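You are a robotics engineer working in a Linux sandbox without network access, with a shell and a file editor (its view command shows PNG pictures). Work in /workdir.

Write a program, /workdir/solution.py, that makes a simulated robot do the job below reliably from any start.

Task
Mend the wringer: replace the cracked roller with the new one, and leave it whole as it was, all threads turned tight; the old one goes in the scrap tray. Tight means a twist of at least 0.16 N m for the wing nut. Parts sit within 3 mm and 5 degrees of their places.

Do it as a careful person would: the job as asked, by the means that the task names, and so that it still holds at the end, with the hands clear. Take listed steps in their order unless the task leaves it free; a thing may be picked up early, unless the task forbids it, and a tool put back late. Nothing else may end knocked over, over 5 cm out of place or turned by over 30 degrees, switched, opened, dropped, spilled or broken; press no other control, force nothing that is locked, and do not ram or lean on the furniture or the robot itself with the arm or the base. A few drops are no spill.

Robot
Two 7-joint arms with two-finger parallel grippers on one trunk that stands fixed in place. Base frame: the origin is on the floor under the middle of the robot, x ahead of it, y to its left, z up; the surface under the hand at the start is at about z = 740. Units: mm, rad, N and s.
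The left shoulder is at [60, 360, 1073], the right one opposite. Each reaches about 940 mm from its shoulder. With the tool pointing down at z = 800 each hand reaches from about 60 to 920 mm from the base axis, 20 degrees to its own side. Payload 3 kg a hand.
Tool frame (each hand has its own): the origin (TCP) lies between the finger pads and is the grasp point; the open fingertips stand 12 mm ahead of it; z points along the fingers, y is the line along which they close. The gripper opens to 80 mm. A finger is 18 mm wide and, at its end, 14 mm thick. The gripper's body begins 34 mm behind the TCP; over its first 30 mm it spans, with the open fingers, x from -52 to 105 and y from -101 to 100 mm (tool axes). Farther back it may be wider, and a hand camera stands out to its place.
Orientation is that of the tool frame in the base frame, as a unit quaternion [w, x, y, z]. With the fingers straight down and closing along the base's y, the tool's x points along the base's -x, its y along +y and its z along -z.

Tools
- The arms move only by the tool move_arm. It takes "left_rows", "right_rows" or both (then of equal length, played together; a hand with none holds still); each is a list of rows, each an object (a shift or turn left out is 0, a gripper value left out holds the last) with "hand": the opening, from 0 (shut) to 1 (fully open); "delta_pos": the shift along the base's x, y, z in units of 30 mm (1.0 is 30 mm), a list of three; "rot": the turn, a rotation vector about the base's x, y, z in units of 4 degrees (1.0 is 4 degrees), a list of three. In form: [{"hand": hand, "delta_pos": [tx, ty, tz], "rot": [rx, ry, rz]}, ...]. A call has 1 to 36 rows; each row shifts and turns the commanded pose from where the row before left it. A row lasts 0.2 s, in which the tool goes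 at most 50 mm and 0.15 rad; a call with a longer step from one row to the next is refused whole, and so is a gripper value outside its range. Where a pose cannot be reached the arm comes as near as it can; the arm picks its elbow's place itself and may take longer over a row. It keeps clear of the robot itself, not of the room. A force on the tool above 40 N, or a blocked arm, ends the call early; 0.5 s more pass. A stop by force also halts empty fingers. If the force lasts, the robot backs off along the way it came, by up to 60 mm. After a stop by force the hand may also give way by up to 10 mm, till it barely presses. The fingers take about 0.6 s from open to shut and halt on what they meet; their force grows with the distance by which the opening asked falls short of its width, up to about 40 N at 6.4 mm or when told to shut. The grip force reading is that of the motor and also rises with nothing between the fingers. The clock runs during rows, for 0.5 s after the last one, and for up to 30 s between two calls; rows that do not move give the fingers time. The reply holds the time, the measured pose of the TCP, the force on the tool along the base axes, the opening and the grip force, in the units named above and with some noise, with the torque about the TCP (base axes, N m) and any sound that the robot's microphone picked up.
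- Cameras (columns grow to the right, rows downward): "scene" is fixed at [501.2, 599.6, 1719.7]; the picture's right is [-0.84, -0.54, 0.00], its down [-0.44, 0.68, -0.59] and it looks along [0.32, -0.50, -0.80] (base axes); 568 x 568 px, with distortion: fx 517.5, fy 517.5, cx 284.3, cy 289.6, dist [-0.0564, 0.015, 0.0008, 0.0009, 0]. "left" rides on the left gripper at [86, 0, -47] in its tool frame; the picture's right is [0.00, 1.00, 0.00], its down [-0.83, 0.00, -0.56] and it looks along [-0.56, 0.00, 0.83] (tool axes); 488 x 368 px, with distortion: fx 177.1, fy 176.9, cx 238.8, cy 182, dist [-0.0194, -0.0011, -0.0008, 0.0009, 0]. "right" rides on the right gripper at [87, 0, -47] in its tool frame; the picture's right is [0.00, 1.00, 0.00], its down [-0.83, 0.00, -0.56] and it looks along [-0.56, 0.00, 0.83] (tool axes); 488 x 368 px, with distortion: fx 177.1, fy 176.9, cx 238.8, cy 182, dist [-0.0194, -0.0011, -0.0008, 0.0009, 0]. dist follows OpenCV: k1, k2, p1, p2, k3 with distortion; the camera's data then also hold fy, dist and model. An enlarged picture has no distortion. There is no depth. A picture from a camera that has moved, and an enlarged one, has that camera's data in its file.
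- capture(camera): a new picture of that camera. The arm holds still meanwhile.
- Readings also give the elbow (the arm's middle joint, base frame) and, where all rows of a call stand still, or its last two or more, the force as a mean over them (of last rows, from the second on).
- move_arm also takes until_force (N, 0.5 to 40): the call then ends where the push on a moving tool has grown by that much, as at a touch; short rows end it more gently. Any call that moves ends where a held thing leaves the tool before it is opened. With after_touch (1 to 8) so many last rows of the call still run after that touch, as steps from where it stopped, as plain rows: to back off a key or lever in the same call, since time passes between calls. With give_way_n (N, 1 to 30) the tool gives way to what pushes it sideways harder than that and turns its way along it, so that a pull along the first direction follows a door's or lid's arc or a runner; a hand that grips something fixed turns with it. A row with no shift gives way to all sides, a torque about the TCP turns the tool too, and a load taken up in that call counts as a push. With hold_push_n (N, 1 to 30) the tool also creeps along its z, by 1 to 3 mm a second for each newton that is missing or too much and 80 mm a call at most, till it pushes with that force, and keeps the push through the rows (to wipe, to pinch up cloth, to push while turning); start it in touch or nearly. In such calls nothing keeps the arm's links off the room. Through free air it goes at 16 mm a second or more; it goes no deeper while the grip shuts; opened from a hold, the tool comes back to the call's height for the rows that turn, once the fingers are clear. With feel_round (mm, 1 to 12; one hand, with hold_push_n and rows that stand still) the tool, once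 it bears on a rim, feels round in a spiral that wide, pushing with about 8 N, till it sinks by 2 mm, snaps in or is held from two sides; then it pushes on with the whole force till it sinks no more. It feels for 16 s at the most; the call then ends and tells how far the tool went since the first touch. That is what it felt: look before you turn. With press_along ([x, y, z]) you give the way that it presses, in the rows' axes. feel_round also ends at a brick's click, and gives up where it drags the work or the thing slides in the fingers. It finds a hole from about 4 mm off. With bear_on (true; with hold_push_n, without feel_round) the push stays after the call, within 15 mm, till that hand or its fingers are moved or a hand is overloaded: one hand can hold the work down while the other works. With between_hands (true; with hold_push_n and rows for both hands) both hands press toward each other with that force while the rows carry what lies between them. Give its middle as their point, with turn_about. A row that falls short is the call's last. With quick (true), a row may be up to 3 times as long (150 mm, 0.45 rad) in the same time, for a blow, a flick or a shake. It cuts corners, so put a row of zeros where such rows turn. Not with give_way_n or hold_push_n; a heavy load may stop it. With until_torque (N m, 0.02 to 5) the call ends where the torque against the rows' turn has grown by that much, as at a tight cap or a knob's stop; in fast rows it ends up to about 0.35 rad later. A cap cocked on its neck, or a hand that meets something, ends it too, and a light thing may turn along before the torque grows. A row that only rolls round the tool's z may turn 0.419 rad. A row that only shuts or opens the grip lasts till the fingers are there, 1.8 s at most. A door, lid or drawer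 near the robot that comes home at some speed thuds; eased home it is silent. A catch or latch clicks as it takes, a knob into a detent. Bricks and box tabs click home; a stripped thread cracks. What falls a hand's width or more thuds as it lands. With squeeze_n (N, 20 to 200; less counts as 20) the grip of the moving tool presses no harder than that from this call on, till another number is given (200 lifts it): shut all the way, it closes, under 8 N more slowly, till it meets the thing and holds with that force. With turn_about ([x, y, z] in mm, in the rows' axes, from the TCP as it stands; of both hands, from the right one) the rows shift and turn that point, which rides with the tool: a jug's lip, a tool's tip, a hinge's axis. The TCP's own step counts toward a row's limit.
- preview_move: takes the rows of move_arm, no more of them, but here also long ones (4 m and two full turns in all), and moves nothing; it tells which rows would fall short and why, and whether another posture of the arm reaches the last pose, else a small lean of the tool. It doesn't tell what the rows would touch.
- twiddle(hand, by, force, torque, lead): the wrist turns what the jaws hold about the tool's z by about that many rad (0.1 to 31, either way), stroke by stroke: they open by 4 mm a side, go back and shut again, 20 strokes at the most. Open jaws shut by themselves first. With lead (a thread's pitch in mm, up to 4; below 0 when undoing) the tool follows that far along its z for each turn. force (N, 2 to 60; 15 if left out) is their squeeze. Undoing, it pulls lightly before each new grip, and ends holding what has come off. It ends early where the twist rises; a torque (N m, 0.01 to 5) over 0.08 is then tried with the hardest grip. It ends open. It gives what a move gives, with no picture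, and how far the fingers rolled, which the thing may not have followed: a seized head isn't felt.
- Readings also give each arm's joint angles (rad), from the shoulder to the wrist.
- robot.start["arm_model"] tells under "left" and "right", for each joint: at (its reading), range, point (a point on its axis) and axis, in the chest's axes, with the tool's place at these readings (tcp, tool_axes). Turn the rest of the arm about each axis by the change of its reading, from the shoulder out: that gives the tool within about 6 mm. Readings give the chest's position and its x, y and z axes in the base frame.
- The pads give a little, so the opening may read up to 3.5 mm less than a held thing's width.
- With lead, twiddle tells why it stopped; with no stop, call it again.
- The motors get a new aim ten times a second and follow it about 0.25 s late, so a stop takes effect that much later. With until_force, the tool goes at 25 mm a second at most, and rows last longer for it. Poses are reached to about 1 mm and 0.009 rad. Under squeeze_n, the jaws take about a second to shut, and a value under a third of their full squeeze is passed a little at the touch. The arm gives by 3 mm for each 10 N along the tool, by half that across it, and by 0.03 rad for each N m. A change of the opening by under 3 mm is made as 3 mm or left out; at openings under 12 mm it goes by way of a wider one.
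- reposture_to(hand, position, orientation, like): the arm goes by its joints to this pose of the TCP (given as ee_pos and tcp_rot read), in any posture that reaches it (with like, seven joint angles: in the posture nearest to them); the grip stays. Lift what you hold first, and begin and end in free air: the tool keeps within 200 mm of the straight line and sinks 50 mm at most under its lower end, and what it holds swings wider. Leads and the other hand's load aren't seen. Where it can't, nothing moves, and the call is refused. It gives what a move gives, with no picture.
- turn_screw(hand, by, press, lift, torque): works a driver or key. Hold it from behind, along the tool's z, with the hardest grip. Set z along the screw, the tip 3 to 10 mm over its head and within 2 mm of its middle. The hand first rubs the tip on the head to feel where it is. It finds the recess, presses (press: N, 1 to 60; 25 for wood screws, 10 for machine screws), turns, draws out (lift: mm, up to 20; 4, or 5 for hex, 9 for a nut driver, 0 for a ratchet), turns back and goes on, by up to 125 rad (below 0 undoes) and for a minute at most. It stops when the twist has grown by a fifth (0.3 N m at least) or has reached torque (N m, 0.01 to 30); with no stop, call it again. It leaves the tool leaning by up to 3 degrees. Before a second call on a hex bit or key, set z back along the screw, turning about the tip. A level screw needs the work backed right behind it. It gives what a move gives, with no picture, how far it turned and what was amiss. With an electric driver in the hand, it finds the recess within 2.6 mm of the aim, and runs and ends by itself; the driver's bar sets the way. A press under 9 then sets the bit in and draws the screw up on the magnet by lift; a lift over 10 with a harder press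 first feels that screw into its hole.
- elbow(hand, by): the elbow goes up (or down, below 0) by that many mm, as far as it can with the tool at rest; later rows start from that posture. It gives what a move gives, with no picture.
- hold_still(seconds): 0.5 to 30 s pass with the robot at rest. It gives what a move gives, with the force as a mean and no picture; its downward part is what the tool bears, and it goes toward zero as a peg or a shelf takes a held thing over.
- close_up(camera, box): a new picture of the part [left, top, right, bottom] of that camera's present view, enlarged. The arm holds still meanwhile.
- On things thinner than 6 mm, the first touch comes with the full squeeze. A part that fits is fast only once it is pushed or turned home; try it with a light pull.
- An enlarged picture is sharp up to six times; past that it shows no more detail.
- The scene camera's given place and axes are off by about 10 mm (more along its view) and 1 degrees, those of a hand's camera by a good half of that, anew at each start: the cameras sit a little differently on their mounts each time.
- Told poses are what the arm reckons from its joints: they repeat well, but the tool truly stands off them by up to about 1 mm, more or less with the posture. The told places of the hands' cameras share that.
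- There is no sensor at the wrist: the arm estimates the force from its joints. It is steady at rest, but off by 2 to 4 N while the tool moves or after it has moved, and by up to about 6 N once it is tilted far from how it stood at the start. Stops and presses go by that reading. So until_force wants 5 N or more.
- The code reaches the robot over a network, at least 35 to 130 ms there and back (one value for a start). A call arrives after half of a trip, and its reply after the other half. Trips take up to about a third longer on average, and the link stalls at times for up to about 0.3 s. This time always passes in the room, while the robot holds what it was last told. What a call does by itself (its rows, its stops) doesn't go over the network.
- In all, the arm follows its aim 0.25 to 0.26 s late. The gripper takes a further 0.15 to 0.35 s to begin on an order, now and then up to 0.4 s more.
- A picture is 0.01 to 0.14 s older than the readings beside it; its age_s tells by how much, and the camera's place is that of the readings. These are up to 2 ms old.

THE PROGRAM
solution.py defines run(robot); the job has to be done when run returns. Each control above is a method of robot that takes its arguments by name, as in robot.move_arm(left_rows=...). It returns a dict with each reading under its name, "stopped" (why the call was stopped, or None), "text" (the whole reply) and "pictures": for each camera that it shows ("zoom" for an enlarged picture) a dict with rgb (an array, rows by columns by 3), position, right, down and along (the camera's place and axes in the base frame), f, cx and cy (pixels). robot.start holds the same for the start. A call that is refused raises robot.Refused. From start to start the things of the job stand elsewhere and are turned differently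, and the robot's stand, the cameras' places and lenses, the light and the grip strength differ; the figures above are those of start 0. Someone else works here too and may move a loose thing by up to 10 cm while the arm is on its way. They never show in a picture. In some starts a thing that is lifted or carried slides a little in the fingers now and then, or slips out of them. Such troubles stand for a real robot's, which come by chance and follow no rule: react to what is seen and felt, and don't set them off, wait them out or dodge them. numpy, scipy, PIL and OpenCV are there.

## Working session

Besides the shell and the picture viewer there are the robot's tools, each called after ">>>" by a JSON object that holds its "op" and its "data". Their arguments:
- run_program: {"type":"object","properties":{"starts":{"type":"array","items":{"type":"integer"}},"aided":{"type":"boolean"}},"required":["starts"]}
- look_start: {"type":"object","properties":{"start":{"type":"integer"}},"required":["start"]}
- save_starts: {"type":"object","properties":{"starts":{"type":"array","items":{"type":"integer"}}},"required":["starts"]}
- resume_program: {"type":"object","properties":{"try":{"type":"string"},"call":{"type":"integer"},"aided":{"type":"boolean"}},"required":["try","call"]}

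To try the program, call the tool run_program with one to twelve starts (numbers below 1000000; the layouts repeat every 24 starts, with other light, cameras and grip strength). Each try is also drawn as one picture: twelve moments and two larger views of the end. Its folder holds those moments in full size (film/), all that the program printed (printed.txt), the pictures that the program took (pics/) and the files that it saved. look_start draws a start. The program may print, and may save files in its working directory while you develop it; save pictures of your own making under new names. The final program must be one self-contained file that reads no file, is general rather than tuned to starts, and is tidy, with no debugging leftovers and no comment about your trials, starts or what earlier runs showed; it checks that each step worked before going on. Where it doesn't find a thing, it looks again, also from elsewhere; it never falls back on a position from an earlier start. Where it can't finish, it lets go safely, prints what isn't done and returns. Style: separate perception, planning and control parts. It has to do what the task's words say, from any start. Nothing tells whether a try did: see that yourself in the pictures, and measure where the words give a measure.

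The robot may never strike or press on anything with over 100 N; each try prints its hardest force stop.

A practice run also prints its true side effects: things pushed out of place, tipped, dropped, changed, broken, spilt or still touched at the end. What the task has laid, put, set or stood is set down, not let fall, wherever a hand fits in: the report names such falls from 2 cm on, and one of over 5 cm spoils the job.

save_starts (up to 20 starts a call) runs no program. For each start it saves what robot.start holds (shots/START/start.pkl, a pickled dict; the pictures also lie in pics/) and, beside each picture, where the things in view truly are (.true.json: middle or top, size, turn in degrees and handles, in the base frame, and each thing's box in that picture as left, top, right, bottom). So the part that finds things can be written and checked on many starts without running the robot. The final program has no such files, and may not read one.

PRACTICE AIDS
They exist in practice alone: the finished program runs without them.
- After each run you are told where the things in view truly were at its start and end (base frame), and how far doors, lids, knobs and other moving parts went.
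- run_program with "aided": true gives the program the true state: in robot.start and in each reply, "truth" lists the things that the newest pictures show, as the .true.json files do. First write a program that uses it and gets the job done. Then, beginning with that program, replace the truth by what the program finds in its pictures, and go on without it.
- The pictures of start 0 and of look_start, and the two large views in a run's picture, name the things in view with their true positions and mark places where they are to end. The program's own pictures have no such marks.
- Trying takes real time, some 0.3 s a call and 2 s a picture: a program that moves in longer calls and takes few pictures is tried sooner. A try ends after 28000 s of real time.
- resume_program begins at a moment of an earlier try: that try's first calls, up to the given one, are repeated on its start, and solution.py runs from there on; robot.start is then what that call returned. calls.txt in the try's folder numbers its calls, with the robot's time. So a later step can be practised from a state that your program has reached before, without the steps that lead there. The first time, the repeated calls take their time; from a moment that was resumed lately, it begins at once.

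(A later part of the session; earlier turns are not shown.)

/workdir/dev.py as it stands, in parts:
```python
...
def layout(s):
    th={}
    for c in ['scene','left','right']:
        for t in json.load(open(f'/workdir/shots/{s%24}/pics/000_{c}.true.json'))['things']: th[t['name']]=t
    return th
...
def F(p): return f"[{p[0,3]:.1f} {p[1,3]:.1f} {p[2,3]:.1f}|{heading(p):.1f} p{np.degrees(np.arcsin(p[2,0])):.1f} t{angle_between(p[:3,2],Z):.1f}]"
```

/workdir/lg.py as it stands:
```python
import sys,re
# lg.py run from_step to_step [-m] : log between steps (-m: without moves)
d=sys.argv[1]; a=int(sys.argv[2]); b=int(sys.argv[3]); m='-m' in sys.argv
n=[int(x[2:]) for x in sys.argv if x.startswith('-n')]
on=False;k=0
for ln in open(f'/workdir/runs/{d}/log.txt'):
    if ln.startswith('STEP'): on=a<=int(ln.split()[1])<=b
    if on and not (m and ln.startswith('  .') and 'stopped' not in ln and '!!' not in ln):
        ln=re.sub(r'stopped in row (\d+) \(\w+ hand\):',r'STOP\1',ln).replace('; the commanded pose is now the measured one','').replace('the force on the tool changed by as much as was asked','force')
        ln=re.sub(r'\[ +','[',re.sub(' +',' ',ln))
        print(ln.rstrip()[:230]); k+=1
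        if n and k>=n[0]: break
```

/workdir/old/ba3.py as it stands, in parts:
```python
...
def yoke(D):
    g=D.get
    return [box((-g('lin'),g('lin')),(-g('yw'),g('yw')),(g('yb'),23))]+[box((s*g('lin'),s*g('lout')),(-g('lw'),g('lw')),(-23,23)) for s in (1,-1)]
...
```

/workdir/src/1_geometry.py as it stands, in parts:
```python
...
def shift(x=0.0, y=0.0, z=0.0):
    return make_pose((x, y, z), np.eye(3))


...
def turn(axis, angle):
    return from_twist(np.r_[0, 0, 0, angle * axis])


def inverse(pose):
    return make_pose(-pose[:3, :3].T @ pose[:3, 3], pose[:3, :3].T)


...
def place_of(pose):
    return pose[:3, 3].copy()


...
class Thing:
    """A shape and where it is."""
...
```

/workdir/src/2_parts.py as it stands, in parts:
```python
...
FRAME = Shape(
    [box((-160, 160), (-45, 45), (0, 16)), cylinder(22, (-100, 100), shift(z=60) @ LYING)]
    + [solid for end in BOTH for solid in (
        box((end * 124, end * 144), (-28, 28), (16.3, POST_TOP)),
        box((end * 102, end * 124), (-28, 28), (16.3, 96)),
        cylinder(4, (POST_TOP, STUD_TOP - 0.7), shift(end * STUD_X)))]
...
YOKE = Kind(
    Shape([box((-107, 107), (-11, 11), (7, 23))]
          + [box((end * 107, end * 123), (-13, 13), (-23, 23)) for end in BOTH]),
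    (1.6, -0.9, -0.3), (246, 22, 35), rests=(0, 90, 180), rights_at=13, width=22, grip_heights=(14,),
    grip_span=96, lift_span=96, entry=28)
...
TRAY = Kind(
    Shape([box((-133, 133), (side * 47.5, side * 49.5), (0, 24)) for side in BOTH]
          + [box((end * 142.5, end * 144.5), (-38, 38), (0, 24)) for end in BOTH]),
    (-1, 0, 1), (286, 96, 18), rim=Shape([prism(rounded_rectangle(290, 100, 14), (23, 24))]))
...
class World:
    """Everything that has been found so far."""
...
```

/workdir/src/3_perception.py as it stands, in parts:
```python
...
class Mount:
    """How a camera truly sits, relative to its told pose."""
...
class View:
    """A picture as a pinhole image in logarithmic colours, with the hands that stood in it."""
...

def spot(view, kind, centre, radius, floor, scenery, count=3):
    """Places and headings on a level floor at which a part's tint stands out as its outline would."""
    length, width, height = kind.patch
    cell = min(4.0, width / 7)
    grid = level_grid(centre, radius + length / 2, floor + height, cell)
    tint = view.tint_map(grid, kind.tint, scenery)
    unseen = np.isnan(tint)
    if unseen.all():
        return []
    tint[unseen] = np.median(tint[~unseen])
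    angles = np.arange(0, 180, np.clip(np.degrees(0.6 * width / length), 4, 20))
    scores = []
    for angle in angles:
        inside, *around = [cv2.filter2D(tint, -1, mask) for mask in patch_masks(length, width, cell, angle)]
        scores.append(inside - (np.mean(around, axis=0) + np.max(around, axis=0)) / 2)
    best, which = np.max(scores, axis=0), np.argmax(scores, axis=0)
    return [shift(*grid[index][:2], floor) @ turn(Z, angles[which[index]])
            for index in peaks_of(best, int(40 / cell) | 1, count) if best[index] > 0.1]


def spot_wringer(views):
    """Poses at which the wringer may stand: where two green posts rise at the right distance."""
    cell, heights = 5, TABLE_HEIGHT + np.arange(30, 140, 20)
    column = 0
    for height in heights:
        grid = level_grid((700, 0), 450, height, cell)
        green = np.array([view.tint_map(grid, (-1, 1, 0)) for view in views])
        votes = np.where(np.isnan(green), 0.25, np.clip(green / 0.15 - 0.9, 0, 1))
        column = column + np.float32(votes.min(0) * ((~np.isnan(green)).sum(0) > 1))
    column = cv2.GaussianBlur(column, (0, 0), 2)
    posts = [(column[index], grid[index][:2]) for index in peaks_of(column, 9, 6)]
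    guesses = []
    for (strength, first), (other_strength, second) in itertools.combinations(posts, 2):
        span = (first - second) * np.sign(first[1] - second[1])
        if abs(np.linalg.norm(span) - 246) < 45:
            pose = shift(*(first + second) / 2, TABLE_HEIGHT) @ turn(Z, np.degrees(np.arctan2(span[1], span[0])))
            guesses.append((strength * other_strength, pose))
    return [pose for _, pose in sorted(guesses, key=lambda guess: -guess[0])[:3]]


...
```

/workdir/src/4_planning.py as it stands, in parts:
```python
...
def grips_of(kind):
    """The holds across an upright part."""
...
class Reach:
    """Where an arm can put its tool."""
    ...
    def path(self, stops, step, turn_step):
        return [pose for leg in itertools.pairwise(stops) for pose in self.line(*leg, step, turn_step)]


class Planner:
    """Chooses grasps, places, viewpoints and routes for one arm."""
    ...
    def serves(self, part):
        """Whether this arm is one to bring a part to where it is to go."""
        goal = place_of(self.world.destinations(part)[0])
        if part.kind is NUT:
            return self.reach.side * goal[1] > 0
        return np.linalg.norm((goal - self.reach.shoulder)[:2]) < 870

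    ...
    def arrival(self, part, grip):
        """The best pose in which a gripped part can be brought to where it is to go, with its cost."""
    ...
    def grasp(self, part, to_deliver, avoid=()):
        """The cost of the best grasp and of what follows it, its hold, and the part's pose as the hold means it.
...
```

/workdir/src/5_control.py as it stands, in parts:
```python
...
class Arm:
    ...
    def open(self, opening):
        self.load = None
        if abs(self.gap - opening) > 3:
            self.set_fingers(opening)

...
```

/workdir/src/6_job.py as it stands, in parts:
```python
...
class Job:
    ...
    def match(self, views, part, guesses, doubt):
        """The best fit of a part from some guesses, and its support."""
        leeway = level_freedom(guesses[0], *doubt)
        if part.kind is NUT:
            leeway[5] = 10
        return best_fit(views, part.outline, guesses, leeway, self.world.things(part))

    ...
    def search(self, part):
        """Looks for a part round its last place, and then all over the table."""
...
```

View /workdir/runs/048_start140/film.png

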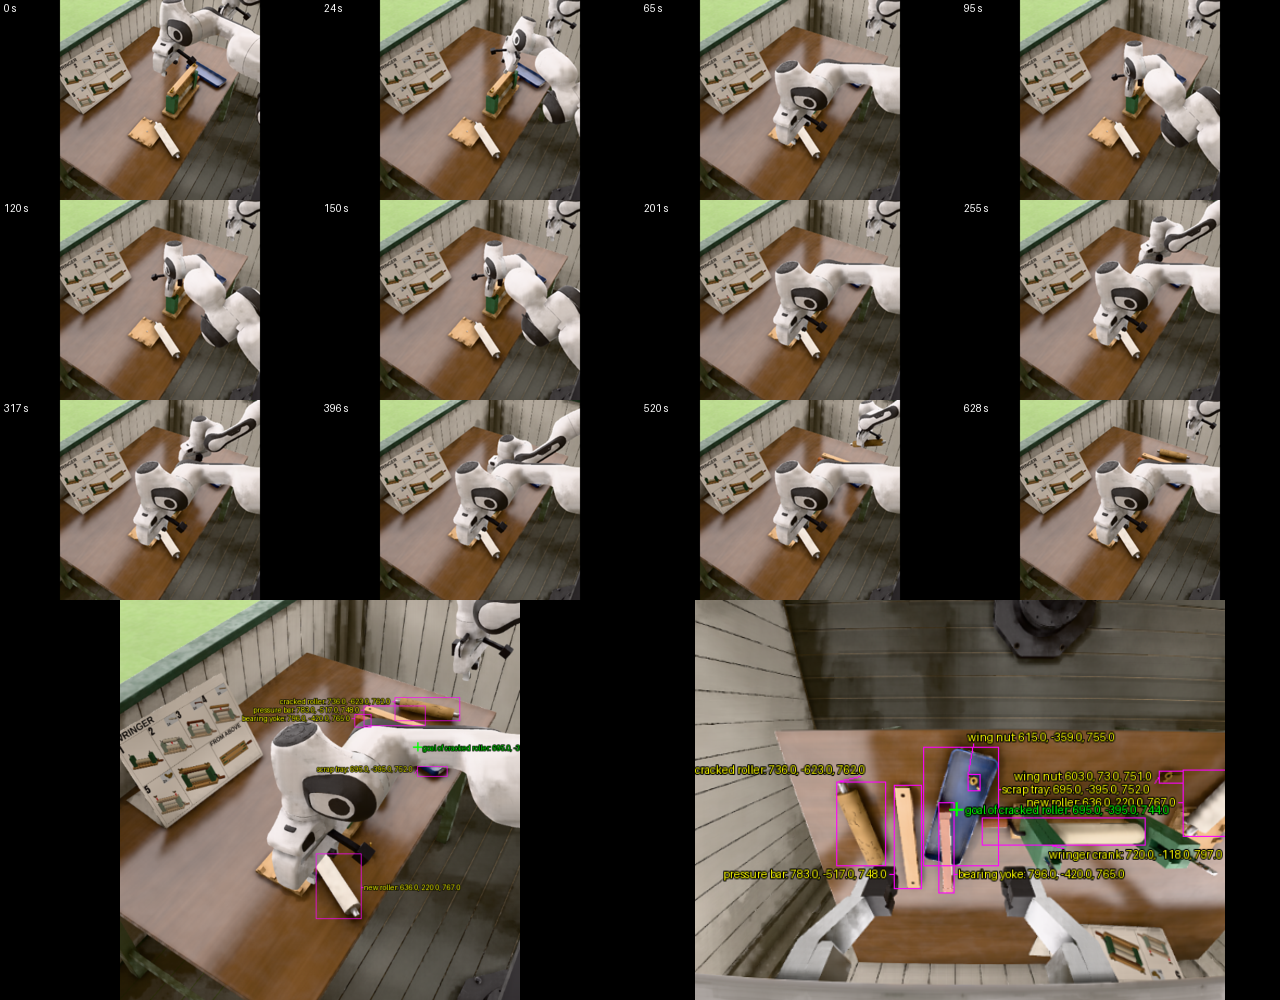

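```bash
cd /workdir; cat dev.py; ls runs/048_start140/pics | head -30; cat runs/048_start140/pics/$(ls runs/048_start140/pics | grep json | head -1); python3 lg.py 048_start139 7 7 -m | cut -c1-170 | head -70
```

```text
import pickle, sys, glob, time, json
from PIL import Image
for _f in sorted(glob.glob('/workdir/src/[0-9]*.py')): exec(compile(open(_f).read(),_f,'exec'))
np.set_printoptions(precision=2,suppress=True,linewidth=200)
def tool_of(l,h):
    w,x,y,z=l[h+'_tcp_rot']; return make_pose(l[h+'_ee_pos'],Rotation.from_quat([x,y,z,w]).as_matrix())
def _fing(gap):
    g=gap/2
    return Shape([box((-52,38),(-101,101),(-64,-34))]+[prism([(g+1,12),(g+1,-34),(g+34,-34),(g+30,-14),(g+18,12)],(-10,10),turn(Z,90*s)@turn(X,90)) for s in (1,-1)])
def loadview(f,mount,h):
    d=pickle.load(open(f,'rb')); l=d[2]
    v=View(d[0],mount,[Thing(_fing(l[h+'_finger_gap']),tool_of(l,h))]); v.name=f; v.l=l; v.truth=d[1].get('truth'); return v
def overlay(v,things,scenery=(),sc=1,rot=True):
    im=np.clip(np.exp(v.colours)-30,0,255).astype(np.uint8); im=cv2.resize(im,None,fx=sc,fy=sc,interpolation=cv2.INTER_CUBIC)
    for e in visible_edges([v],things,scenery):
        s=e.spreads(.3); o,c=e.match(s)
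        for p,oo,cc,ss in zip(e.pixels,o,c,s):
            q=np.round(((p+.5)*sc-.5)*16).astype(int)
            cv2.circle(im,tuple(map(int,q)),12,(0,255,255) if cc>0 and abs(oo)<ss else (255,0,255),-1,cv2.LINE_AA,4)
    return np.ascontiguousarray(im[::-1,::-1]) if rot else im
def montage(ims,cols,out):
    h=max(i.shape[0] for i in ims); w=max(i.shape[1] for i in ims); M=np.zeros((h*((len(ims)+cols-1)//cols),w*cols,3),np.uint8)
    for k,i in enumerate(ims): M[h*(k//cols):h*(k//cols)+i.shape[0],w*(k%cols):w*(k%cols)+i.shape[1]]=i
    Image.fromarray(M).save(out)
def layout(s):
    th={}
    for c in ['scene','left','right']:
        for t in json.load(open(f'/workdir/shots/{s%24}/pics/000_{c}.true.json'))['things']: th[t['name']]=t
    return th
def loadfit(run,n):
    vs,name,guesses,leeway,scen,p,q=pickle.load(open(f'/workdir/runs/{run}/fit{n}.pkl','rb')); views=[]
    for d in vs:
        v=object.__new__(View); v.__dict__.update(d); v.colours=v.colours.astype(np.float32); v.hands=[Thing(Shape(a),b) for a,b in v.hands]; v.mount=Mount(v.mount); views.append(v)
    return views,guesses,leeway,[Thing(Shape(a),b) for a,b in scen],p,q
def F(p): return f"[{p[0,3]:.1f} {p[1,3]:.1f} {p[2,3]:.1f}|{heading(p):.1f} p{np.degrees(np.arcsin(p[2,0])):.1f} t{angle_between(p[:3,2],Z):.1f}]"
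000_left.json
000_left.png
000_right.json
000_right.png
000_scene.json
000_scene.png
002_left.json
002_left.png
004_right.json
004_right.png
005_scene.json
005_scene.png
010_zoom.json
010_zoom.png
013_zoom.json
013_zoom.png
017_zoom.json
017_zoom.png
020_zoom.json
020_zoom.png
024_zoom.json
024_zoom.png
027_zoom.json
027_zoom.png
030_left.json
030_left.png
033_zoom.json
033_zoom.png
037_zoom.json
037_zoom.png
{"position": [583.0, 152.4, 1226.9], "right": [-0.0006, 1.0, -0.0015], "down": [0.8271, 0.0013, 0.562], "along": [0.562, -0.0009, -0.8271], "f": 177.1, "cx": 238.8, "cy": 182.0, "fy": 176.9, "dist": [-0.0194, -0.0011, -0.0008, 0.0009, 0], "model": "radial", "age_s": 0.04}STEP 7 fit the bearing yoke call 303 t=544.5
 fit87 confirm yoke q=0.92 [692.3 -49.4 763.4|86.6 p-0.1 r-0.2] from [692.5 -48.9 763.5|86.7 p0.0 r0.0] n1 0.2s
TRACE slide_clear ['right', 'bearing yoke', 0]
 .309 t566 r n14 [693.8 -48.8 800.8] y-3.2 F[1.5 2.4 0.8] Tz-0.20 g0.0 j7=0.60 STOP12 force; the commanded pose now lies on the row's line, as far along as
 fit88 confirm yoke q=0.48 [638.4 -39.9 763.9|86.7 p0.1 r-0.4] from [631.9 -46.0 763.4|86.6 p-0.1 r-0.2] n1 0.1s
 fit89 sightings yoke q=0.16 [1013.2 -354.2 763.2|-1.2 p0.8 r-0.0] from [1015.7 -353.5 763.4|0.0 p0.0 r0.0] n1 0.1s
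 fit90 sightings yoke q=0.24 [1014.0 -351.5 753.1|-178.1 p0.0 r90.0] from [1015.7 -353.5 753.4|0.0 p0.0 r90.0] n2 0.2s
 fit91 sightings yoke q=0.28 [995.1 -342.4 762.3|0.2 p0.6 r0.6] from [1015.7 -353.5 763.4|0.0 p0.0 r0.0] n2 0.2s
 fit92 sightings yoke q=0.39 [738.9 -340.0 762.3|-172.6 p1.1 r0.2] from [751.7 -353.5 763.4|176.0 p0.0 r0.0] n1 0.1s
 fit93 sightings yoke q=0.67 [747.3 -348.4 755.2|-7.4 p4.8 r85.1] from [751.7 -353.5 753.4|176.0 p0.0 r90.0] n2 0.2s
 fit94 sightings yoke q=0.50 [743.1 -370.9 764.8|173.6 p-3.1 r0.4] from [751.7 -353.5 763.4|176.0 p0.0 r0.0] n2 0.2s
 fit95 sightings yoke q=0.08 [597.9 -362.2 763.4|116.2 p-0.3 r0.0] from [597.7 -363.0 763.4|116.0 p0.0 r0.0] n1 0.2s
 fit96 sightings yoke q=0.12 [598.2 -362.8 753.9|115.7 p-0.4 r89.4] from [597.7 -363.0 753.4|116.0 p0.0 r90.0] n2 0.3s
 fit97 sightings yoke q=0.09 [598.5 -361.7 763.5|-63.5 p0.0 r-0.3] from [597.7 -363.0 763.4|116.0 p0.0 r0.0] n2 0.3s
 fit98 sightings yoke q=0.23 [699.2 -401.0 760.1|116.9 p-3.1 r-1.4] from [701.5 -413.3 763.4|108.0 p0.0 r0.0] n1 0.1s
 fit99 sightings yoke q=0.19 [700.3 -419.2 752.3|108.7 p-0.8 r89.1] from [701.5 -413.3 753.4|108.0 p0.0 r90.0] n2 0.2s
 fit100 sightings yoke q=0.16 [700.3 -413.2 763.3|107.3 p0.0 r0.0] from [701.5 -413.3 763.4|108.0 p0.0 r0.0] n2 0.2s
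 fit101 sightings yoke q=0.35 [762.0 -50.2 874.8|90.4 p-0.1 r-0.3] from [770.1 -49.9 875.4|90.0 p-0.1 r-0.0] n1 0.0s
 fit102 sightings yoke q=0.50 [738.0 -54.4 888.8|82.4 p-3.3 r-2.3] from [770.1 -49.9 889.4|90.0 p-6.6 r-0.0] n1 0.1s
 fit103 sightings yoke q=0.46 [781.7 -50.9 887.1|97.4 p4.1 r-0.4] from [770.1 -49.9 889.4|90.0 p6.5 r-0.0] n1 0.0s
 fit104 sightings yoke q=0.42 [756.5 -56.2 905.9|87.0 p0.2 r0.8] from [770.1 -49.9 903.4|90.0 p-0.1 r-0.0] n1 0.0s
 fit105 sightings yoke q=0.62 [665.7 -47.8 762.5|87.0 p2.1 r1.2] from [666.9 -45.5 763.4|84.0 p0.0 r0.0] n1 0.1s
 fit106 sightings yoke q=0.93 [682.2 -48.3 753.6|-93.4 p0.3 r89.6] from [666.9 -45.5 753.4|84.0 p0.0 r90.0] n2 0.2s
 fit107 sightings yoke q=0.72 [668.3 -50.0 759.4|86.9 p1.5 r-1.4] from [666.9 -45.5 763.4|84.0 p0.0 r0.0] n2 0.2s
 fit108 sightings yoke q=0.27 [605.2 -177.6 762.3|-8.9 p2.2 r-0.4] from [604.0 -165.0 763.4|0.0 p0.0 r0.0] n1 0.1s
 fit109 sightings yoke q=0.32 [604.5 -146.5 755.9|-1.9 p5.3 r84.7] from [604.0 -165.0 753.4|0.0 p0.0 r90.0] n2 0.2s
 fit110 sightings yoke q=0.27 [605.3 -158.3 763.7|177.6 p0.4 r1.7] from [604.0 -165.0 763.4|0.0 p0.0 r0.0] n2 0.2s
 fit111 sightings yoke q=0.40 [657.9 -178.6 763.5|86.4 p-0.2 r0.5] from [670.0 -161.8 763.4|100.0 p0.0 r0.0] n1 0.1s
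 fit112 sightings yoke q=0.44 [674.2 -180.0 756.5|-93.0 p-1.1 r88.9] from [670.0 -161.8 753.4|100.0 p0.0 r90.0] n2 0.2s
 fit113 sightings yoke q=0.42 [659.6 -176.4 763.0|-94.0 p1.3 r0.7] from [670.0 -161.8 763.4|100.0 p0.0 r0.0] n2 0.2s
 fit114 sightings yoke q=0.28 [652.8 82.4 763.1|99.1 p-0.8 r-1.6] from [660.6 80.2 763.4|100.0 p0.0 r0.0] n1 0.2s
 fit115 sightings yoke q=0.35 [659.3 82.2 756.5|86.4 p-1.0 r88.9] from [660.6 80.2 753.4|100.0 p0.0 r90.0] n2 0.3s
 fit116 sightings yoke q=0.36 [674.9 83.6 762.8|-92.3 p-3.3 r0.5] from [660.6 80.2 763.4|100.0 p0.0 r0.0] n2 0.3s
 fit117 sightings yoke q=0.42 [758.1 -51.1 873.7|91.3 p1.1 r0.9] from [770.1 -49.9 875.4|90.0 p-0.1 r-0.0] n1 0.1s
 fit118 sightings yoke q=0.37 [758.6 -64.8 889.9|90.5 p0.3 r-0.3] from [770.1 -49.9 889.4|90.0 p-6.6 r-0.0] n1 0.1s
 fit119 sightings yoke q=0.37 [756.6 -51.6 891.2|91.7 p1.4 r1.4] from [770.1 -49.9 889.4|90.0 p6.5 r-0.0] n1 0.1s
 fit120 sightings yoke q=0.24 [769.9 -50.2 904.2|89.7 p-0.4 r0.0] from [770.1 -49.9 903.4|90.0 p-0.1 r-0.0] n1 0.1s
 fit121 <genexpr> yoke q=0.92 [682.5 -48.2 754.6|-93.4 p0.1 r88.5] from [682.2 -48.3 753.6|-93.4 p0.3 r89.6] n1 0.2s
 fit122 confirm yoke q=0.86 [684.0 -48.6 752.8|-94.2 p0.6 r89.2] from [682.5 -48.2 753.6|-93.4 p0.1 r89.9] n1 0.2s
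 fit123 inspect_grip yoke q=0.91 [683.0 -49.0 779.1|-93.9 p0.3 r89.7] from [684.6 -49.2 778.0|-94.2 p0.8 r89.0] n5 0.5s
 fit124 inspect_grip yoke q=0.98 [842.7 410.9 797.2|-0.5 p-0.0 r10.3] from [842.9 410.3 793.8|0.0 p-0.2 r10.7] n5 0.5s
 .346 t632 l n15 [729.2 420.5 761.1] y90.4 F[-1.1 1.5 0.7] Tz0.15 g16.0 j7=0.84 STOP13 force; the commanded pose now lies on the row's line, as far along as t
 fit125 sightings yoke q=0.99 [844.4 413.2 763.6|0.9 p-0.1 r0.2] from [847.7 413.5 763.4|0.0 p0.0 r0.0] n1 0.1s
 fit126 sightings yoke q=0.55 [847.7 419.0 752.7|-179.0 p-1.2 r88.1] from [847.7 413.5 753.4|0.0 p0.0 r90.0] n2 0.2s
 fit127 sightings yoke q=0.77 [844.3 414.1 764.2|-179.1 p0.1 r1.9] from [847.7 413.5 763.4|0.0 p0.0 r0.0] n2 0.2s
 fit128 sightings yoke q=0.39 [744.6 412.0 764.5|-179.3 p0.7 r-0.7] from [734.6 413.5 763.4|176.0 p0.0 r0.0] n1 0.1s
 fit129 sightings yoke q=0.18 [725.9 416.6 753.9|-178.7 p0.3 r88.3] from [734.6 413.5 753.4|176.0 p0.0 r90.0] n2 0.2s
 fit130 sightings yoke q=0.26 [740.7 413.3 767.5|-0.4 p1.3 r-1.2] from [734.6 413.5 763.4|176.0 p0.0 r0.0] n2 0.2s
 fit131 sightings yoke q=0.60 [793.9 412.4 764.6|0.8 p-1.3 r0.2] from [788.0 410.3 763.4|0.0 p0.0 r0.0] n1 0.1s
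 fit132 sightings yoke q=0.32 [794.6 418.2 753.8|-178.8 p0.3 r88.0] from [788.0 410.3 753.4|0.0 p0.0 r90.0] n2 0.2s
 fit133 sightings yoke q=0.41 [795.0 413.0 766.0|-179.9 p-1.2 r1.3] from [788.0 410.3 763.4|0.0 p0.0 r0.0] n2 0.2s
 fit134 sightings yoke q=0.16 [800.4 233.4 762.8|79.7 p-3.0 r-0.1] from [813.2 234.3 763.4|76.0 p0.0 r0.0] n1 0.1s
 fit135 sightings yoke q=0.28 [805.5 228.0 754.2|88.0 p0.4 r89.6] from [813.2 234.3 753.4|76.0 p0.0 r90.0] n2 0.2s
 fit136 sightings yoke q=0.21 [808.3 231.7 763.7|82.6 p-0.4 r0.7] from [813.2 234.3 763.4|76.0 p0.0 r0.0] n2 0.2s
 fit137 <genexpr> yoke q=0.98 [844.5 413.0 762.9|0.9 p0.1 r-0.6] from [844.4 413.2 763.6|0.9 p-0.1 r0.2] n1 0.2s
 fit138 confirm yoke q=0.97 [843.8 413.3 763.3|0.8 p0.1 r0.0] from [844.5 413.0 763.7|0.9 p0.1 r0.0] n1 0.1s
 fit139 inspect_grip yoke q=0.89 [843.5 413.7 786.9|0.8 p0.3 r-0.1] from [843.5 413.4 787.3|0.9 p0.0 r0.0] n5 0.6s
 fit140 inspect_grip yoke q=0.90 [819.9 469.9 793.6|-30.3 p0.3 r-0.0] from [819.8 469.7 794.0|-30.0 p-0.1 r0.0] n5 0.6s
 .371 t677 l n16 [810.7 476.8 777.8] y-30.1 F[0.6 -1.3 0.3] Tz0.03 g22.0 j7=-0.58 STOP15 force; the commanded pose now lies on the row's line, as far along as t
 fit141 confirm yoke q=0.99 [820.7 470.7 763.3|-30.2 p0.1 r-0.0] from [820.7 471.0 763.4|-30.0 p0.0 r0.0] n1 0.1s
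 fit142 confirm yoke q=0.99 [820.8 470.7 763.3|-30.2 p0.1 r-0.0] from [820.7 470.7 763.3|-30.2 p0.1 r-0.0] n1 0.1s
 fit143 inspect_grip yoke q=0.89 [819.8 471.5 786.0|-30.2 p-0.8 r-0.1] from [821.1 470.5 787.8|-30.2 p0.1 r-0.0] n5 0.6s
 fit144 inspect_grip yoke q=0.88 [819.8 470.2 792.4|-30.3 p0.6 r-0.0] from [819.8 470.0 792.8|-30.2 p0.1 r-0.0] n5 0.7s
 .386 t704 l n16 [809.1 476.5 776.8] y-29.7 F[0.9 -1.8 1.1] Tz0.12 g22.0 j7=-0.58 STOP14 force; the commanded pose now lies on the row's line, as far along as t
 fit145 confirm yoke q=0.99 [820.2 469.8 763.4|-29.7 p0.0 r-0.0] from [820.3 470.1 763.4|-30.0 p0.0 r0.0] n1 0.1s
 fit146 confirm yoke q=0.99 [820.3 470.0 763.2|-29.7 p0.0 r-0.0] from [820.2 469.8 763.4|-29.7 p0.0 r-0.0] n1 0.1s
 fit147 inspect_grip yoke q=0.93 [820.4 470.0 787.2|-29.8 p0.3 r-0.0] from [820.2 469.8 787.6|-29.7 p-0.0 r0.1] n5 0.6s
 fit148 inspect_grip yoke q=0.91 [820.1 470.0 793.5|-30.3 p0.3 r0.1] from [820.0 469.8 793.8|-30.2 p-0.0 r0.2] n5 0.5s
 .401 t731 l n15 [810.3 476. 776.7] y-29.5 F[0.9 -2.2 2.5] Tz0.07 g22.0 j7=-0.58 STOP14 force; the commanded pose now lies on the row's line, as far along as t
 fit149 confirm yoke q=0.98 [819.7 470.2 763.4|-29.7 p0.0 r-0.0] from [820.7 470.1 763.4|-30.0 p0.0 r0.0] n1 0.1s
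```

```bash
cd /workdir; cat t2.py; cat > /tmp/p139.py <<'E'
exec(open('/workdir/dev.py').read())
def load(run,k):
    st=pickle.load(open(f'/workdir/runs/{run}/state{k}.pkl','rb')); w=World()
    for t,p in zip([w.frame,*w.built_in,w.new_roller,w.tray,w.rack,w.crank],st['poses']): t.pose=p
    w.table=object.__new__(TableTop); w.table.__dict__.update(st['table']); w.kept_free=st['kept']
    team=[]; team+=[Planner(Reach(np.array([60.,s*360,1073])),w,team) for s in(1,-1)]
    return w,team
if __name__=='__main__':
    w,team=load('048_start139',7)
    w.yoke.pose=shift(820,470,763.4)@turn(Z,-30)
    for p in team:
        t0=time.time()
        r=sorted([(h.cost+p.arrival(w.yoke,inverse(h.pose))[0],h.cost,F(h.pose)) for h in grips_of(YOKE) if h.delivers])
        print(p.reach.side,p.serves(w.yoke),time.time()-t0,len(r)); print(*r[:5],sep='\n')
        print(p.grasp(w.yoke,True)[0])
E
python3 /tmp/p139.py
```

```text
# offline planning check on all layouts
exec(open('/workdir/dev.py').read())
class T0(TableTop):
    def __init__(s,c):
        s.grid=level_grid(c,900,740,6); g=s.grid-[c[0],c[1],0]
        s.to_edge=6*cv2.distanceTransform(np.uint8((g[...,0]>-210)&(g[...,0]<300)&(abs(g[...,1])<670)),cv2.DIST_L2,5); s.sides=(c[1]-670,c[1]+670)
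def setup(s):
    L=layout(s); w=World(); c=L['pressure bar']['centre']; w.set_wringer(shift(c[0],c[1],740)@turn(Z,90)); w.table=T0(c)
    t=L['new roller']; w.new_roller.pose=shift(*t['centre'])@turn(Z,t['yaw']); t=L['scrap']; w.tray.pose=shift(*t['top'][:2],740)@turn(Z,t['yaw']); w.rack.pose=shift(c[0]+38,c[1]+318.5,740); w.square_rack()
    team=[]; team+=[Planner(Reach(np.array([60,sg*360.,1073])),w,team) for sg in (1,-1)]
    return w,dict(zip('lr',team)),c
def move(w,P,c,part,deliver):
    out=''
    for _ in range(4):
        pl={h:P[h].grasp(part,deliver) for h in P}; h=min(pl,key=lambda h:pl[h][0]+0.05*abs(part.pose[1,3]-P[h].reach.shoulder[1])); cost,hold,pose=pl[h]
        if hold is None: return out+'NONE '
        g=inverse(hold.pose); out+=f"{h}{cost:.0f}"+(f"[o{g[0,3]:.0f} t{tool_tilt(pose@hold.pose):.0f}]" if hold.cost>0 or tool_tilt(pose@hold.pose)>1 else '')
        if not hold.lifts:
            way=P[h].slide(part,pose@hold.pose,hold.opening,P[h].clear_slides(part))[1]; part.pose=shift(*way)@part.pose; out+=f"~{way[:2].round()}"; continue
        goal=P[h].arrival(part,g)[1] if deliver and hold.delivers else None
        if goal is not None: part.pose=goal; return out+' '
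        p=P[h].parking(part,g,hold.opening)[1]
        if p is None: return out+'NOPARK '
        out+=f"({p[0,3]-c[0]:.0f},{p[1,3]-c[1]:.0f},{heading(p):.0f}"+(f" res{slant(p):.0f} t{tool_tilt(p@hold.pose):.0f})" if slant(p)>1 and not part.kind.round else ')')
        rest=0 if part.kind.round or slant(p)<(40 if part.kind is NUT else 19) else 90
        part.pose=shift(*p[:2,3],740)@turn(Z,heading(p))@part.shape.resting(rest)
        if not deliver: return out+' '
    return out+'LOOP '
if sys.argv[0].endswith('t2.py'):
  for s in map(int,sys.argv[1:]) if sys.argv[1:] else range(24):
    t0=time.time(); w,P,c=setup(s); w.kept_free=P['l'].regrasp_places(); out=f'{s} K{np.round(w.kept_free[0][:2,3]-c[:2])} '
    for part in w.built_in[:4]: out+=move(w,P,c,part,False)
    out+='| '
    for part in (w.old_roller,w.new_roller,w.yoke,w.bar,*w.nuts): out+=move(w,P,c,part,True)
    print(out,'%.0fs'%(time.time()-t0),flush=True)
1.0 True 0.05080580711364746 70
(np.float64(50.54549017228098), 27.0, '[0.0 0.0 14.0|-0.0 p-18.0 t162.0]')
(np.float64(80.54549017228098), 27.0, '[0.0 0.0 14.0|180.0 p-18.0 t162.0]')
(np.float64(131.25920700961848), 31.464, '[-12.0 0.0 14.0|-0.0 p-18.0 t162.0]')
(np.float64(142.8659229303136), 22.464, '[12.0 -0.0 14.0|-0.0 p-12.0 t168.0]')
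(np.float64(161.25920700961848), 31.464, '[12.0 0.0 14.0|180.0 p-18.0 t162.0]')
228.8257037013209
-1.0 True 0.25129270553588867 70
(np.float64(9.0452653131033), 0.0, '[0.0 0.0 14.0|180.0 p-0.0 t180.0]')
(np.float64(11.16887078645152), 4.4639999999999995, '[-12.0 0.0 14.0|180.0 p-0.0 t180.0]')
(np.float64(12.366286396086593), 9.0, '[0.0 0.0 14.0|180.0 p-6.0 t174.0]')
(np.float64(15.927294575612052), 4.4639999999999995, '[12.0 0.0 14.0|180.0 p-0.0 t180.0]')
(np.float64(17.007008039457702), 13.463999999999999, '[-12.0 0.0 14.0|180.0 p-6.0 t174.0]')
inf
```

```bash
cd /workdir; cat > /tmp/tray.py <<'E'
exec(open('/workdir/dev.py').read())
import os,re
src=open('/workdir/src/3_perception.py').read()
i=src.index('def spot('); j=src.index('def spot_wringer')
exec(src[i:j].replace("return [shift(*grid[index][:2], floor) @ turn(Z, angles[which[index]])","return [(best[index],grid[index][:2])").replace('def spot(','def spot2('))
for d in sorted(glob.glob('runs/04[248]_start*')+glob.glob('runs/03[17]_start*')):
    s=int(d.split('start')[1]); L=layout(s); true=np.array(L['scrap']['top'][:2]); out=''
    if not os.path.exists(d+'/state1.pkl'): continue
    st=pickle.load(open(d+'/state1.pkl','rb'))
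    fs=[f for f in sorted(glob.glob(d+'/pics/0[0-6]*.json')) if re.search(r'(left|right)',f) and '000_' not in f][:4]
    T=[];Fa=[]
    for f in fs:
        p=json.load(open(f)); p['rgb']=np.array(Image.open(f[:-4]+'png').convert('RGB'))
        v=View(p,Mount(st['mounts']['right' in f]))
        for sc,xy in spot2(v,TRAY,place_of(v.pose)+150*X,380,740,[Thing(FRAME,st['poses'][0])]):
            (T if np.linalg.norm(xy-true)<40 else Fa).append((round(float(sc),2),xy.round().astype(int).tolist()))
    print(d[5:],[t[0] for t in T],sorted(Fa)[::-1][:3],flush=True)
E
timeout 560 python3 /tmp/tray.py
```

```text
031_start74 [0.81, 0.73] [(0.22, [1056, -25]), (0.22, [789, 239]), (0.21, [1153, -113])]
031_start76 [0.44, 0.46] [(0.28, [1116, -33]), (0.27, [796, 191]), (0.26, [792, 247])]
031_start82 [0.49, 0.44] [(0.26, [793, 215]), (0.23, [1107, -34]), (0.22, [1193, 143])]
031_start83 [0.78, 0.65] [(0.25, [749, 185]), (0.24, [1151, 408]), (0.22, [1149, 3])]
031_start85 [0.22, 0.75, 0.67] [(0.28, [648, -200]), (0.26, [635, -140]), (0.24, [688, -224])]
031_start87 [0.47, 0.43, 0.18] [(0.31, [1202, 246]), (0.26, [1119, 352]), (0.24, [1153, 328])]
031_start88 [0.55, 0.46] [(0.24, [734, 123]), (0.18, [1198, 180]), (0.18, [805, -262])]
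031_start90 [0.54, 0.48] [(0.27, [587, 324]), (0.26, [1140, -19]), (0.26, [732, 125])]
031_start91 [0.55, 0.47] [(0.23, [799, 118]), (0.22, [759, 98]), (0.2, [821, 194])]
031_start92 [0.78, 0.68] [(0.25, [775, -327]), (0.25, [735, 41]), (0.24, [743, 121])]
031_start94 [0.76, 0.63] [(0.37, [779, -425]), (0.26, [627, -317]), (0.25, [1134, 277])]
031_start95 [0.69, 0.6] [(0.28, [1090, -74]), (0.25, [1146, 30]), (0.22, [1197, -93])]
037_start100 [0.47, 0.48] [(0.26, [788, 169]), (0.25, [792, 237]), (0.21, [878, 323])]
037_start101 [0.5, 0.44] [(0.27, [1157, 272]), (0.25, [1129, 428]), (0.23, [1201, 208])]
037_start102 [0.56, 0.49] [(0.25, [788, 239]), (0.21, [1195, 307]), (0.21, [1120, 525])]
037_start103 [0.55, 0.48] [(0.25, [736, 111]), (0.22, [1204, 165]), (0.22, [1039, 397])]
037_start104 [0.83, 0.68] [(0.27, [622, -344]), (0.27, [590, -352]), (0.25, [750, 188])]
037_start105 [0.56, 0.52] [(0.24, [1174, 407]), (0.24, [735, 113]), (0.23, [783, -383])]
037_start106 [0.73, 0.69] [(0.32, [697, -167]), (0.31, [761, -167]), (0.29, [761, -239])]
037_start107 [0.77, 0.63] [(0.25, [822, -416]), (0.23, [746, 184]), (0.21, [1152, -93])]
037_start96 [0.6, 0.54] [(0.24, [795, -321]), (0.23, [1198, 59]), (0.23, [794, 227])]
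037_start97 [0.48, 0.42] [(0.31, [597, 235]), (0.27, [1129, 353]), (0.23, [601, 175])]
037_start98 [0.6, 0.54] [(0.26, [788, 243]), (0.21, [784, -227]), (0.21, [752, -227])]
037_start99 [0.52, 0.49] [(0.35, [948, -201]), (0.24, [1152, 252]), (0.24, [1124, 400])]
042_start120 [0.46, 0.42, 0.22] [(0.23, [793, 226]), (0.23, [789, 166]), (0.22, [1152, 15])]
042_start121 [0.53, 0.44] [(0.37, [590, 246]), (0.29, [597, 224]), (0.28, [597, 180])]
042_start122 [0.59, 0.53] [(0.25, [793, 208]), (0.24, [1091, 294]), (0.22, [1207, 342])]
042_start123 [0.46, 0.37] [(0.32, [945, -210]), (0.26, [1153, 247]), (0.23, [1125, 399])]
042_start124 [0.47, 0.48] [(0.27, [791, 244]), (0.26, [795, 184]), (0.24, [1155, 4])]
042_start125 [0.63, 0.54] [(0.22, [1136, 436]), (0.2, [1156, 268]), (0.19, [1197, 208])]
042_start126 [0.56, 0.53] [(0.27, [793, 232]), (0.24, [1134, 524]), (0.22, [1082, 312])]
042_start127 [0.5, 0.44] [(0.23, [1112, 325]), (0.23, [1044, 397]), (0.23, [735, 106])]
042_start128 [0.76, 0.63] [(0.25, [584, -352]), (0.24, [601, -339]), (0.23, [752, 188])]
042_start129 [0.53, 0.45] [(0.28, [1151, 96]), (0.25, [1210, 170]), (0.25, [1174, 410])]
042_start130 [0.53, 0.5] [(0.24, [788, 235]), (0.22, [864, -305]), (0.22, [693, -151])]
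042_start131 [0.89, 0.76] [(0.3, [816, -411]), (0.26, [1158, 412]), (0.23, [596, -283])]
044_start108 [0.51, 0.46] [(0.24, [790, 224]), (0.23, [799, -295]), (0.22, [962, 403])]
044_start109 [0.7, 0.63] [(0.26, [1117, -30]), (0.25, [1141, 386]), (0.24, [647, -197])]
044_start110 [0.76, 0.65] [(0.24, [775, -353]), (0.24, [750, 95]), (0.24, [599, -293])]
044_start111 [0.56, 0.56] [(0.35, [1199, 241]), (0.22, [1199, -239]), (0.22, [1095, -2])]
044_start112 [0.51, 0.41] [(0.24, [742, 123]), (0.19, [1192, 199]), (0.19, [750, -69])]
044_start113 [0.67, 0.57] [(0.25, [745, 119]), (0.24, [1049, 300]), (0.24, [741, 47])]
044_start114 [0.52, 0.45] [(0.25, [1194, 444]), (0.24, [736, -346]), (0.24, [733, 118])]
044_start115 [0.53, 0.46] [(0.23, [730, 105]), (0.21, [1137, 424]), (0.21, [830, 159])]
044_start116 [0.8, 0.69] [(0.35, [789, -440]), (0.26, [773, -332]), (0.24, [733, 42])]
044_start117 [0.54, 0.48] [(0.25, [700, -531]), (0.25, [683, 101]), (0.22, [1019, 354])]
044_start118 [0.78, 0.66] [(0.38, [781, -422]), (0.26, [1134, 291]), (0.24, [736, 113])]
044_start119 [0.57, 0.49] [(0.26, [1157, 420]), (0.25, [1121, 199]), (0.23, [1169, 227])]
048_start132 [0.57, 0.54] [(0.25, [798, -294]), (0.22, [786, 237]), (0.19, [1131, 277])]
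048_start133 [0.21, 0.72, 0.65] [(0.26, [653, -195]), (0.24, [632, -138]), (0.22, [1145, 381])]
048_start134 [0.89, 0.75] [(0.28, [776, -362]), (0.28, [578, -402]), (0.27, [556, -406])]
048_start135 [0.5, 0.49] [(0.39, [1194, 241]), (0.28, [1098, -21]), (0.2, [1157, -120])]
048_start136 [0.61, 0.5] [(0.25, [731, 116]), (0.23, [867, -112]), (0.21, [1195, 182])]
048_start137 [0.7, 0.59] [(0.28, [1207, -49]), (0.27, [743, 92]), (0.25, [1087, 31])]
048_start138 [0.73, 0.67] [(0.23, [1170, 443]), (0.23, [1105, 2]), (0.23, [733, 122])]
048_start139 [0.61, 0.51] [(0.26, [1138, 361]), (0.25, [817, 199]), (0.25, [761, 108])]
048_start140 [0.78, 0.66] [(0.25, [777, -329]), (0.25, [733, 44]), (0.24, [1185, 203])]
048_start141 [0.62, 0.56] [(0.26, [699, -527]), (0.23, [684, 101]), (0.22, [740, 117])]
048_start142 [0.76, 0.64] [(0.35, [785, -430]), (0.25, [629, -318]), (0.23, [731, 102])]
048_start143 [0.6, 0.53] [(0.26, [738, 121]), (0.23, [1150, 9]), (0.21, [1150, 420])]
```

```bash
cd /workdir; python3 lg.py 048_start140 5 5 | awk '/fit62/{f=1} f' | cut -c1-250 | head -42; grep -c "fell short" runs/0[34]*_start*/log.txt | grep -v ":0"
```

```text
 fit62 confirm roller q=0.98 [720.7 -99.2 845.7|90.1 p0.4 r-0.0] from [719.6 -100.0 845.0|90.0 p-0.0 r0.0] n1 0.1s
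 .284 t462 r n4 [720.4 -75.8 879.1] y90.0 F[0.4 -1.1 -0.5] Tz0.06 g66.0 j7=-1.07
 .285 t465 r n14 [720.5 -76.1 846.1] y90.0 F[1.2 -0.6 -0.1] Tz0.06 g66.0 j7=-1.07
 .286 t467 r n1 [720.5 -76.1 846.3] y90.0 F[0.9 -0.6 -0.2] Tz0.12 g43.5 j7=-1.07
 .287 t473 r n25 [720.4 -75.9 922.2] y90.0 F[0.5 -0.8 -6.5] Tz-0.02 g43.5 j7=-1.08
 fit63 inspect_grip roller q=1.00 [720.9 -99.8 922.1|90.2 p0.0 r0.1] from [719.8 -99.8 921.6|90.2 p0.5 r0.1] n5 0.4s
 .289 t482 r n36 [687.7 -389. 825.4] y7.1 F[0.5 -0.7 -3. ] Tz-0.01 g43.5 j7=-0.25
 .290 t484 r n5 [717.1 -399.3 813. ] y-15.9 F[-2.9 -0.5 15.6] Tz0.14 g43.5 j7=0.07
Setback (put the cracked roller in the scrap tray): the right hand fell short.
 .291 t485 l n1 [559.5 399.1 1090.4] y0.1 F[1.8 0.7 -0.6] Tz-0.21 g54.1 j7=-0.08
 .292 t486 r n4 [715.4 -399.3 832.2] y-15.7 F[-1.6 -1.1 -5.1] Tz-0.07 g43.5 j7=0.08
Setback (backing off): the right hand fell short.
 .293 t488 r n4 [715.4 -399.7 862.5] y-15.7 F[0.1 0.1 -7.9] Tz0.01 g43.5 j7=0.09
 .294 t491 r n7 [717.9 -398.4 812.2] y-16.0 F[-4.8 -0.5 12.1] Tz0.03 g43.5 j7=0.08
 fit64 inspect_grip roller q=0.98 [695.6 -392.3 814.2|-15.9 p-1.2 r0.1] from [695.8 -391.5 812.0|-15.8 p-0.1 r0.1] n5 0.4s
 .296 t492 r n2 [718.2 -398.2 812.1] y-16.0 F[-4. -0.6 20.9] Tz0.07 g43.5 j7=0.08
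Setback (put the cracked roller in the scrap tray): the right hand fell short.
 .297 t494 r n4 [716. -397.8 828.3] y-16.0 F[0.4 -1.9 -7.6] Tz-0.04 g43.5 j7=0.09
Setback (backing off): the right hand fell short.
 .298 t495 r n4 [715.8 -397.9 858.5] y-16.0 F[1.6 -0.8 -5. ] Tz-0.12 g43.5 j7=0.10
 .299 t505 r n33 [663.1 -383.7 809.7] y164.1 F[-0.7 -0.2 7.6] Tz0.04 g43.5 j7=-2.69
 fit65 inspect_grip roller q=0.99 [685.8 -390.0 813.7|164.4 p-5.4 r-0.2] from [686.0 -390.3 811.5|164.2 p-0.4 r-0.2] n5 0.4s
 .301 t507 r n2 [663.5 -383.2 809.2] y164.1 F[-1.5 1. 11.9] Tz-0.09 g43.5 j7=-2.72
 fit66 confirm tray q=0.99 [690.8 -403.8 741.5|160.7 p0.1 r0.1] from [694.0 -392.0 741.4|164.2 p0.2 r-0.0] n1 0.1s
 .303 t508 r n2 [662.7 -391.4 805.1] y160.8 F[2.7 4.5 15.7] Tz-0.01 g43.2 j7=-2.69
 .304 t509 r n17 [663.9 -391.7 805.7] y160.9 F[1.4 -0.2 -2.8] Tz-0.03 g43.2 j7=-2.68 STOP2 force; the commanded pose now lies on the row's line, as far along as t
Setback (put the cracked roller in the scrap tray): the cracked roller came down on the tray's rim.
 .305 t510 r n4 [663.5 -391.7 834.8] y160.8 F[-0.5 1.8 -4.8] Tz0.05 g43.2 j7=-2.69
 .307 t520 r n34 [656.9 -565.4 912.2] y0.0 F[-0.8 -0.4 -3.8] Tz-0.10 g43.2 j7=-0.36
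 fit67 revisit tray q=0.25 [691.9 -400.2 741.7|163.4 p-0.0 r0.0] from [690.8 -403.8 741.5|160.7 p0.1 r0.1] n1 0.1s
 .310 t522 r n7 [627.9 -565.8 975.4] y0.1 F[0.4 0.5 -5.6] Tz0.02 g43.2 j7=-0.36
 fit68 sightings tray q=0.35 [813.1 -209.2 738.8|0.3 p1.0 r0.8] from [823.8 -198.8 741.0|0.0 p0.0 r0.0] n1 0.1s
 fit69 sightings tray q=0.04 [1080.6 -306.9 741.1|79.9 p0.2 r0.0] from [1079.8 -306.8 741.0|80.8 p0.0 r0.0] n1 0.1s
 fit70 sightings tray q=0.22 [807.5 -151.6 740.4|39.5 p-0.0 r0.2] from [815.8 -138.8 741.0|34.6 p0.0 r0.0] n1 0.1s
 fit71 sightings tray q=0.37 [781.5 -82.0 739.5|55.9 p-1.4 r-0.1] from [811.8 -78.8 741.0|57.7 p0.0 r0.0] n1 0.1s
 .317 t531 r n29 [523.5 -438.4 974.6] y79.7 F[-1.1 -1.8 -6.3] Tz0.13 g43.2 j7=-1.39
 fit72 sightings tray q=0.55 [1120.0 2.1 745.2|85.3 p0.6 r0.2] from [1091.8 -2.8 741.0|92.3 p0.0 r0.0] n1 0.1s
 fit73 sightings tray q=0.12 [1110.8 -94.1 742.9|88.3 p2.1 r1.8] from [1091.8 -90.8 741.0|92.3 p0.0 r0.0] n1 0.1s
 fit74 sightings tray q=0.33 [1040.0 -427.5 742.7|87.9 p-8.4 r2.8] from [1031.8 -422.8 741.0|46.2 p0.0 r0.0] n1 0.1s
 fit75 sightings tray q=0.00 [883.8 -2.8 741.0|0.0 p0.0 r0.0] from [883.8 -2.8 741.0|0.0 p0.0 r0.0] n1 0.0s
 .324 t534 l n8 [606.8 234.3 980.9] y0.1 F[0.7 1.5 -0.7] Tz-0.04 g54.1 j7=0.28
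 fit76 sightings tray q=0.33 [613.8 -126.4 740.9|91.1 p2.7 r0.3] from [616.6 -117.1 741.0|103.9 p0.0 r0.0] n1 0.1s
runs/042_start122/log.txt:21
runs/048_start140/log.txt:4
```

```bash
cd /workdir; cat > /tmp/mv.py <<'E'
import re,glob
for f in sorted(glob.glob('runs/0[234][0-9]_start*/log.txt')):
    step=None; seen=set()
    for ln in open(f):
        if ln.startswith('STEP'): step=int(ln.split()[1])
        m=re.match(r'\s+fit\d+ (revisit|confirm) (\w+) q=([\d.]+) \[(.*?)\|.*from \[(.*?)\|',ln)
        if m and (step,m[2]) not in seen:
            seen.add((step,m[2]))
            if float(m[3])<0.58 and step>=5: print(f[5:-8],step,m[1],m[2],m[3],m[5])
E
python3 /tmp/mv.py; ls -d runs/0[234][0-9]_start* | wc -l
```

```text
021_start27 5 confirm tray 0.51 859.7 -232.8 740.1
021_start38 5 confirm tray 0.56 685.7 -402.7 740.7
021_start45 5 confirm tray 0.56 752.7 -435.1 740.1
021_start45 9 confirm nut 0.06 615.3 329.3 750.3
022_start30 5 confirm tray 0.50 812.9 -289.2 739.2
022_start36 5 confirm tray 0.57 854.1 -314.0 740.1
031_start95 7 confirm yoke 0.35 568.8 -47.4 764.0
034_start24 5 confirm yoke 0.36 666.9 10.1 754.3
034_start30 5 confirm nut 0.13 650.8 168.0 749.9
036_start29 6 confirm roller 0.03 825.4 341.8 760.6
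037_start103 8 confirm bar 0.50 785.2 -555.2 748.7
037_start107 6 confirm roller 0.25 623.7 330.7 762.5
042_start129 10 confirm nut 0.02 627.2 -268.4 750.8
044_start119 10 confirm nut 0.00 628.6 -262.0 750.6
046_start109 10 confirm nut 0.00 640.0 -386.9 748.8
122
```

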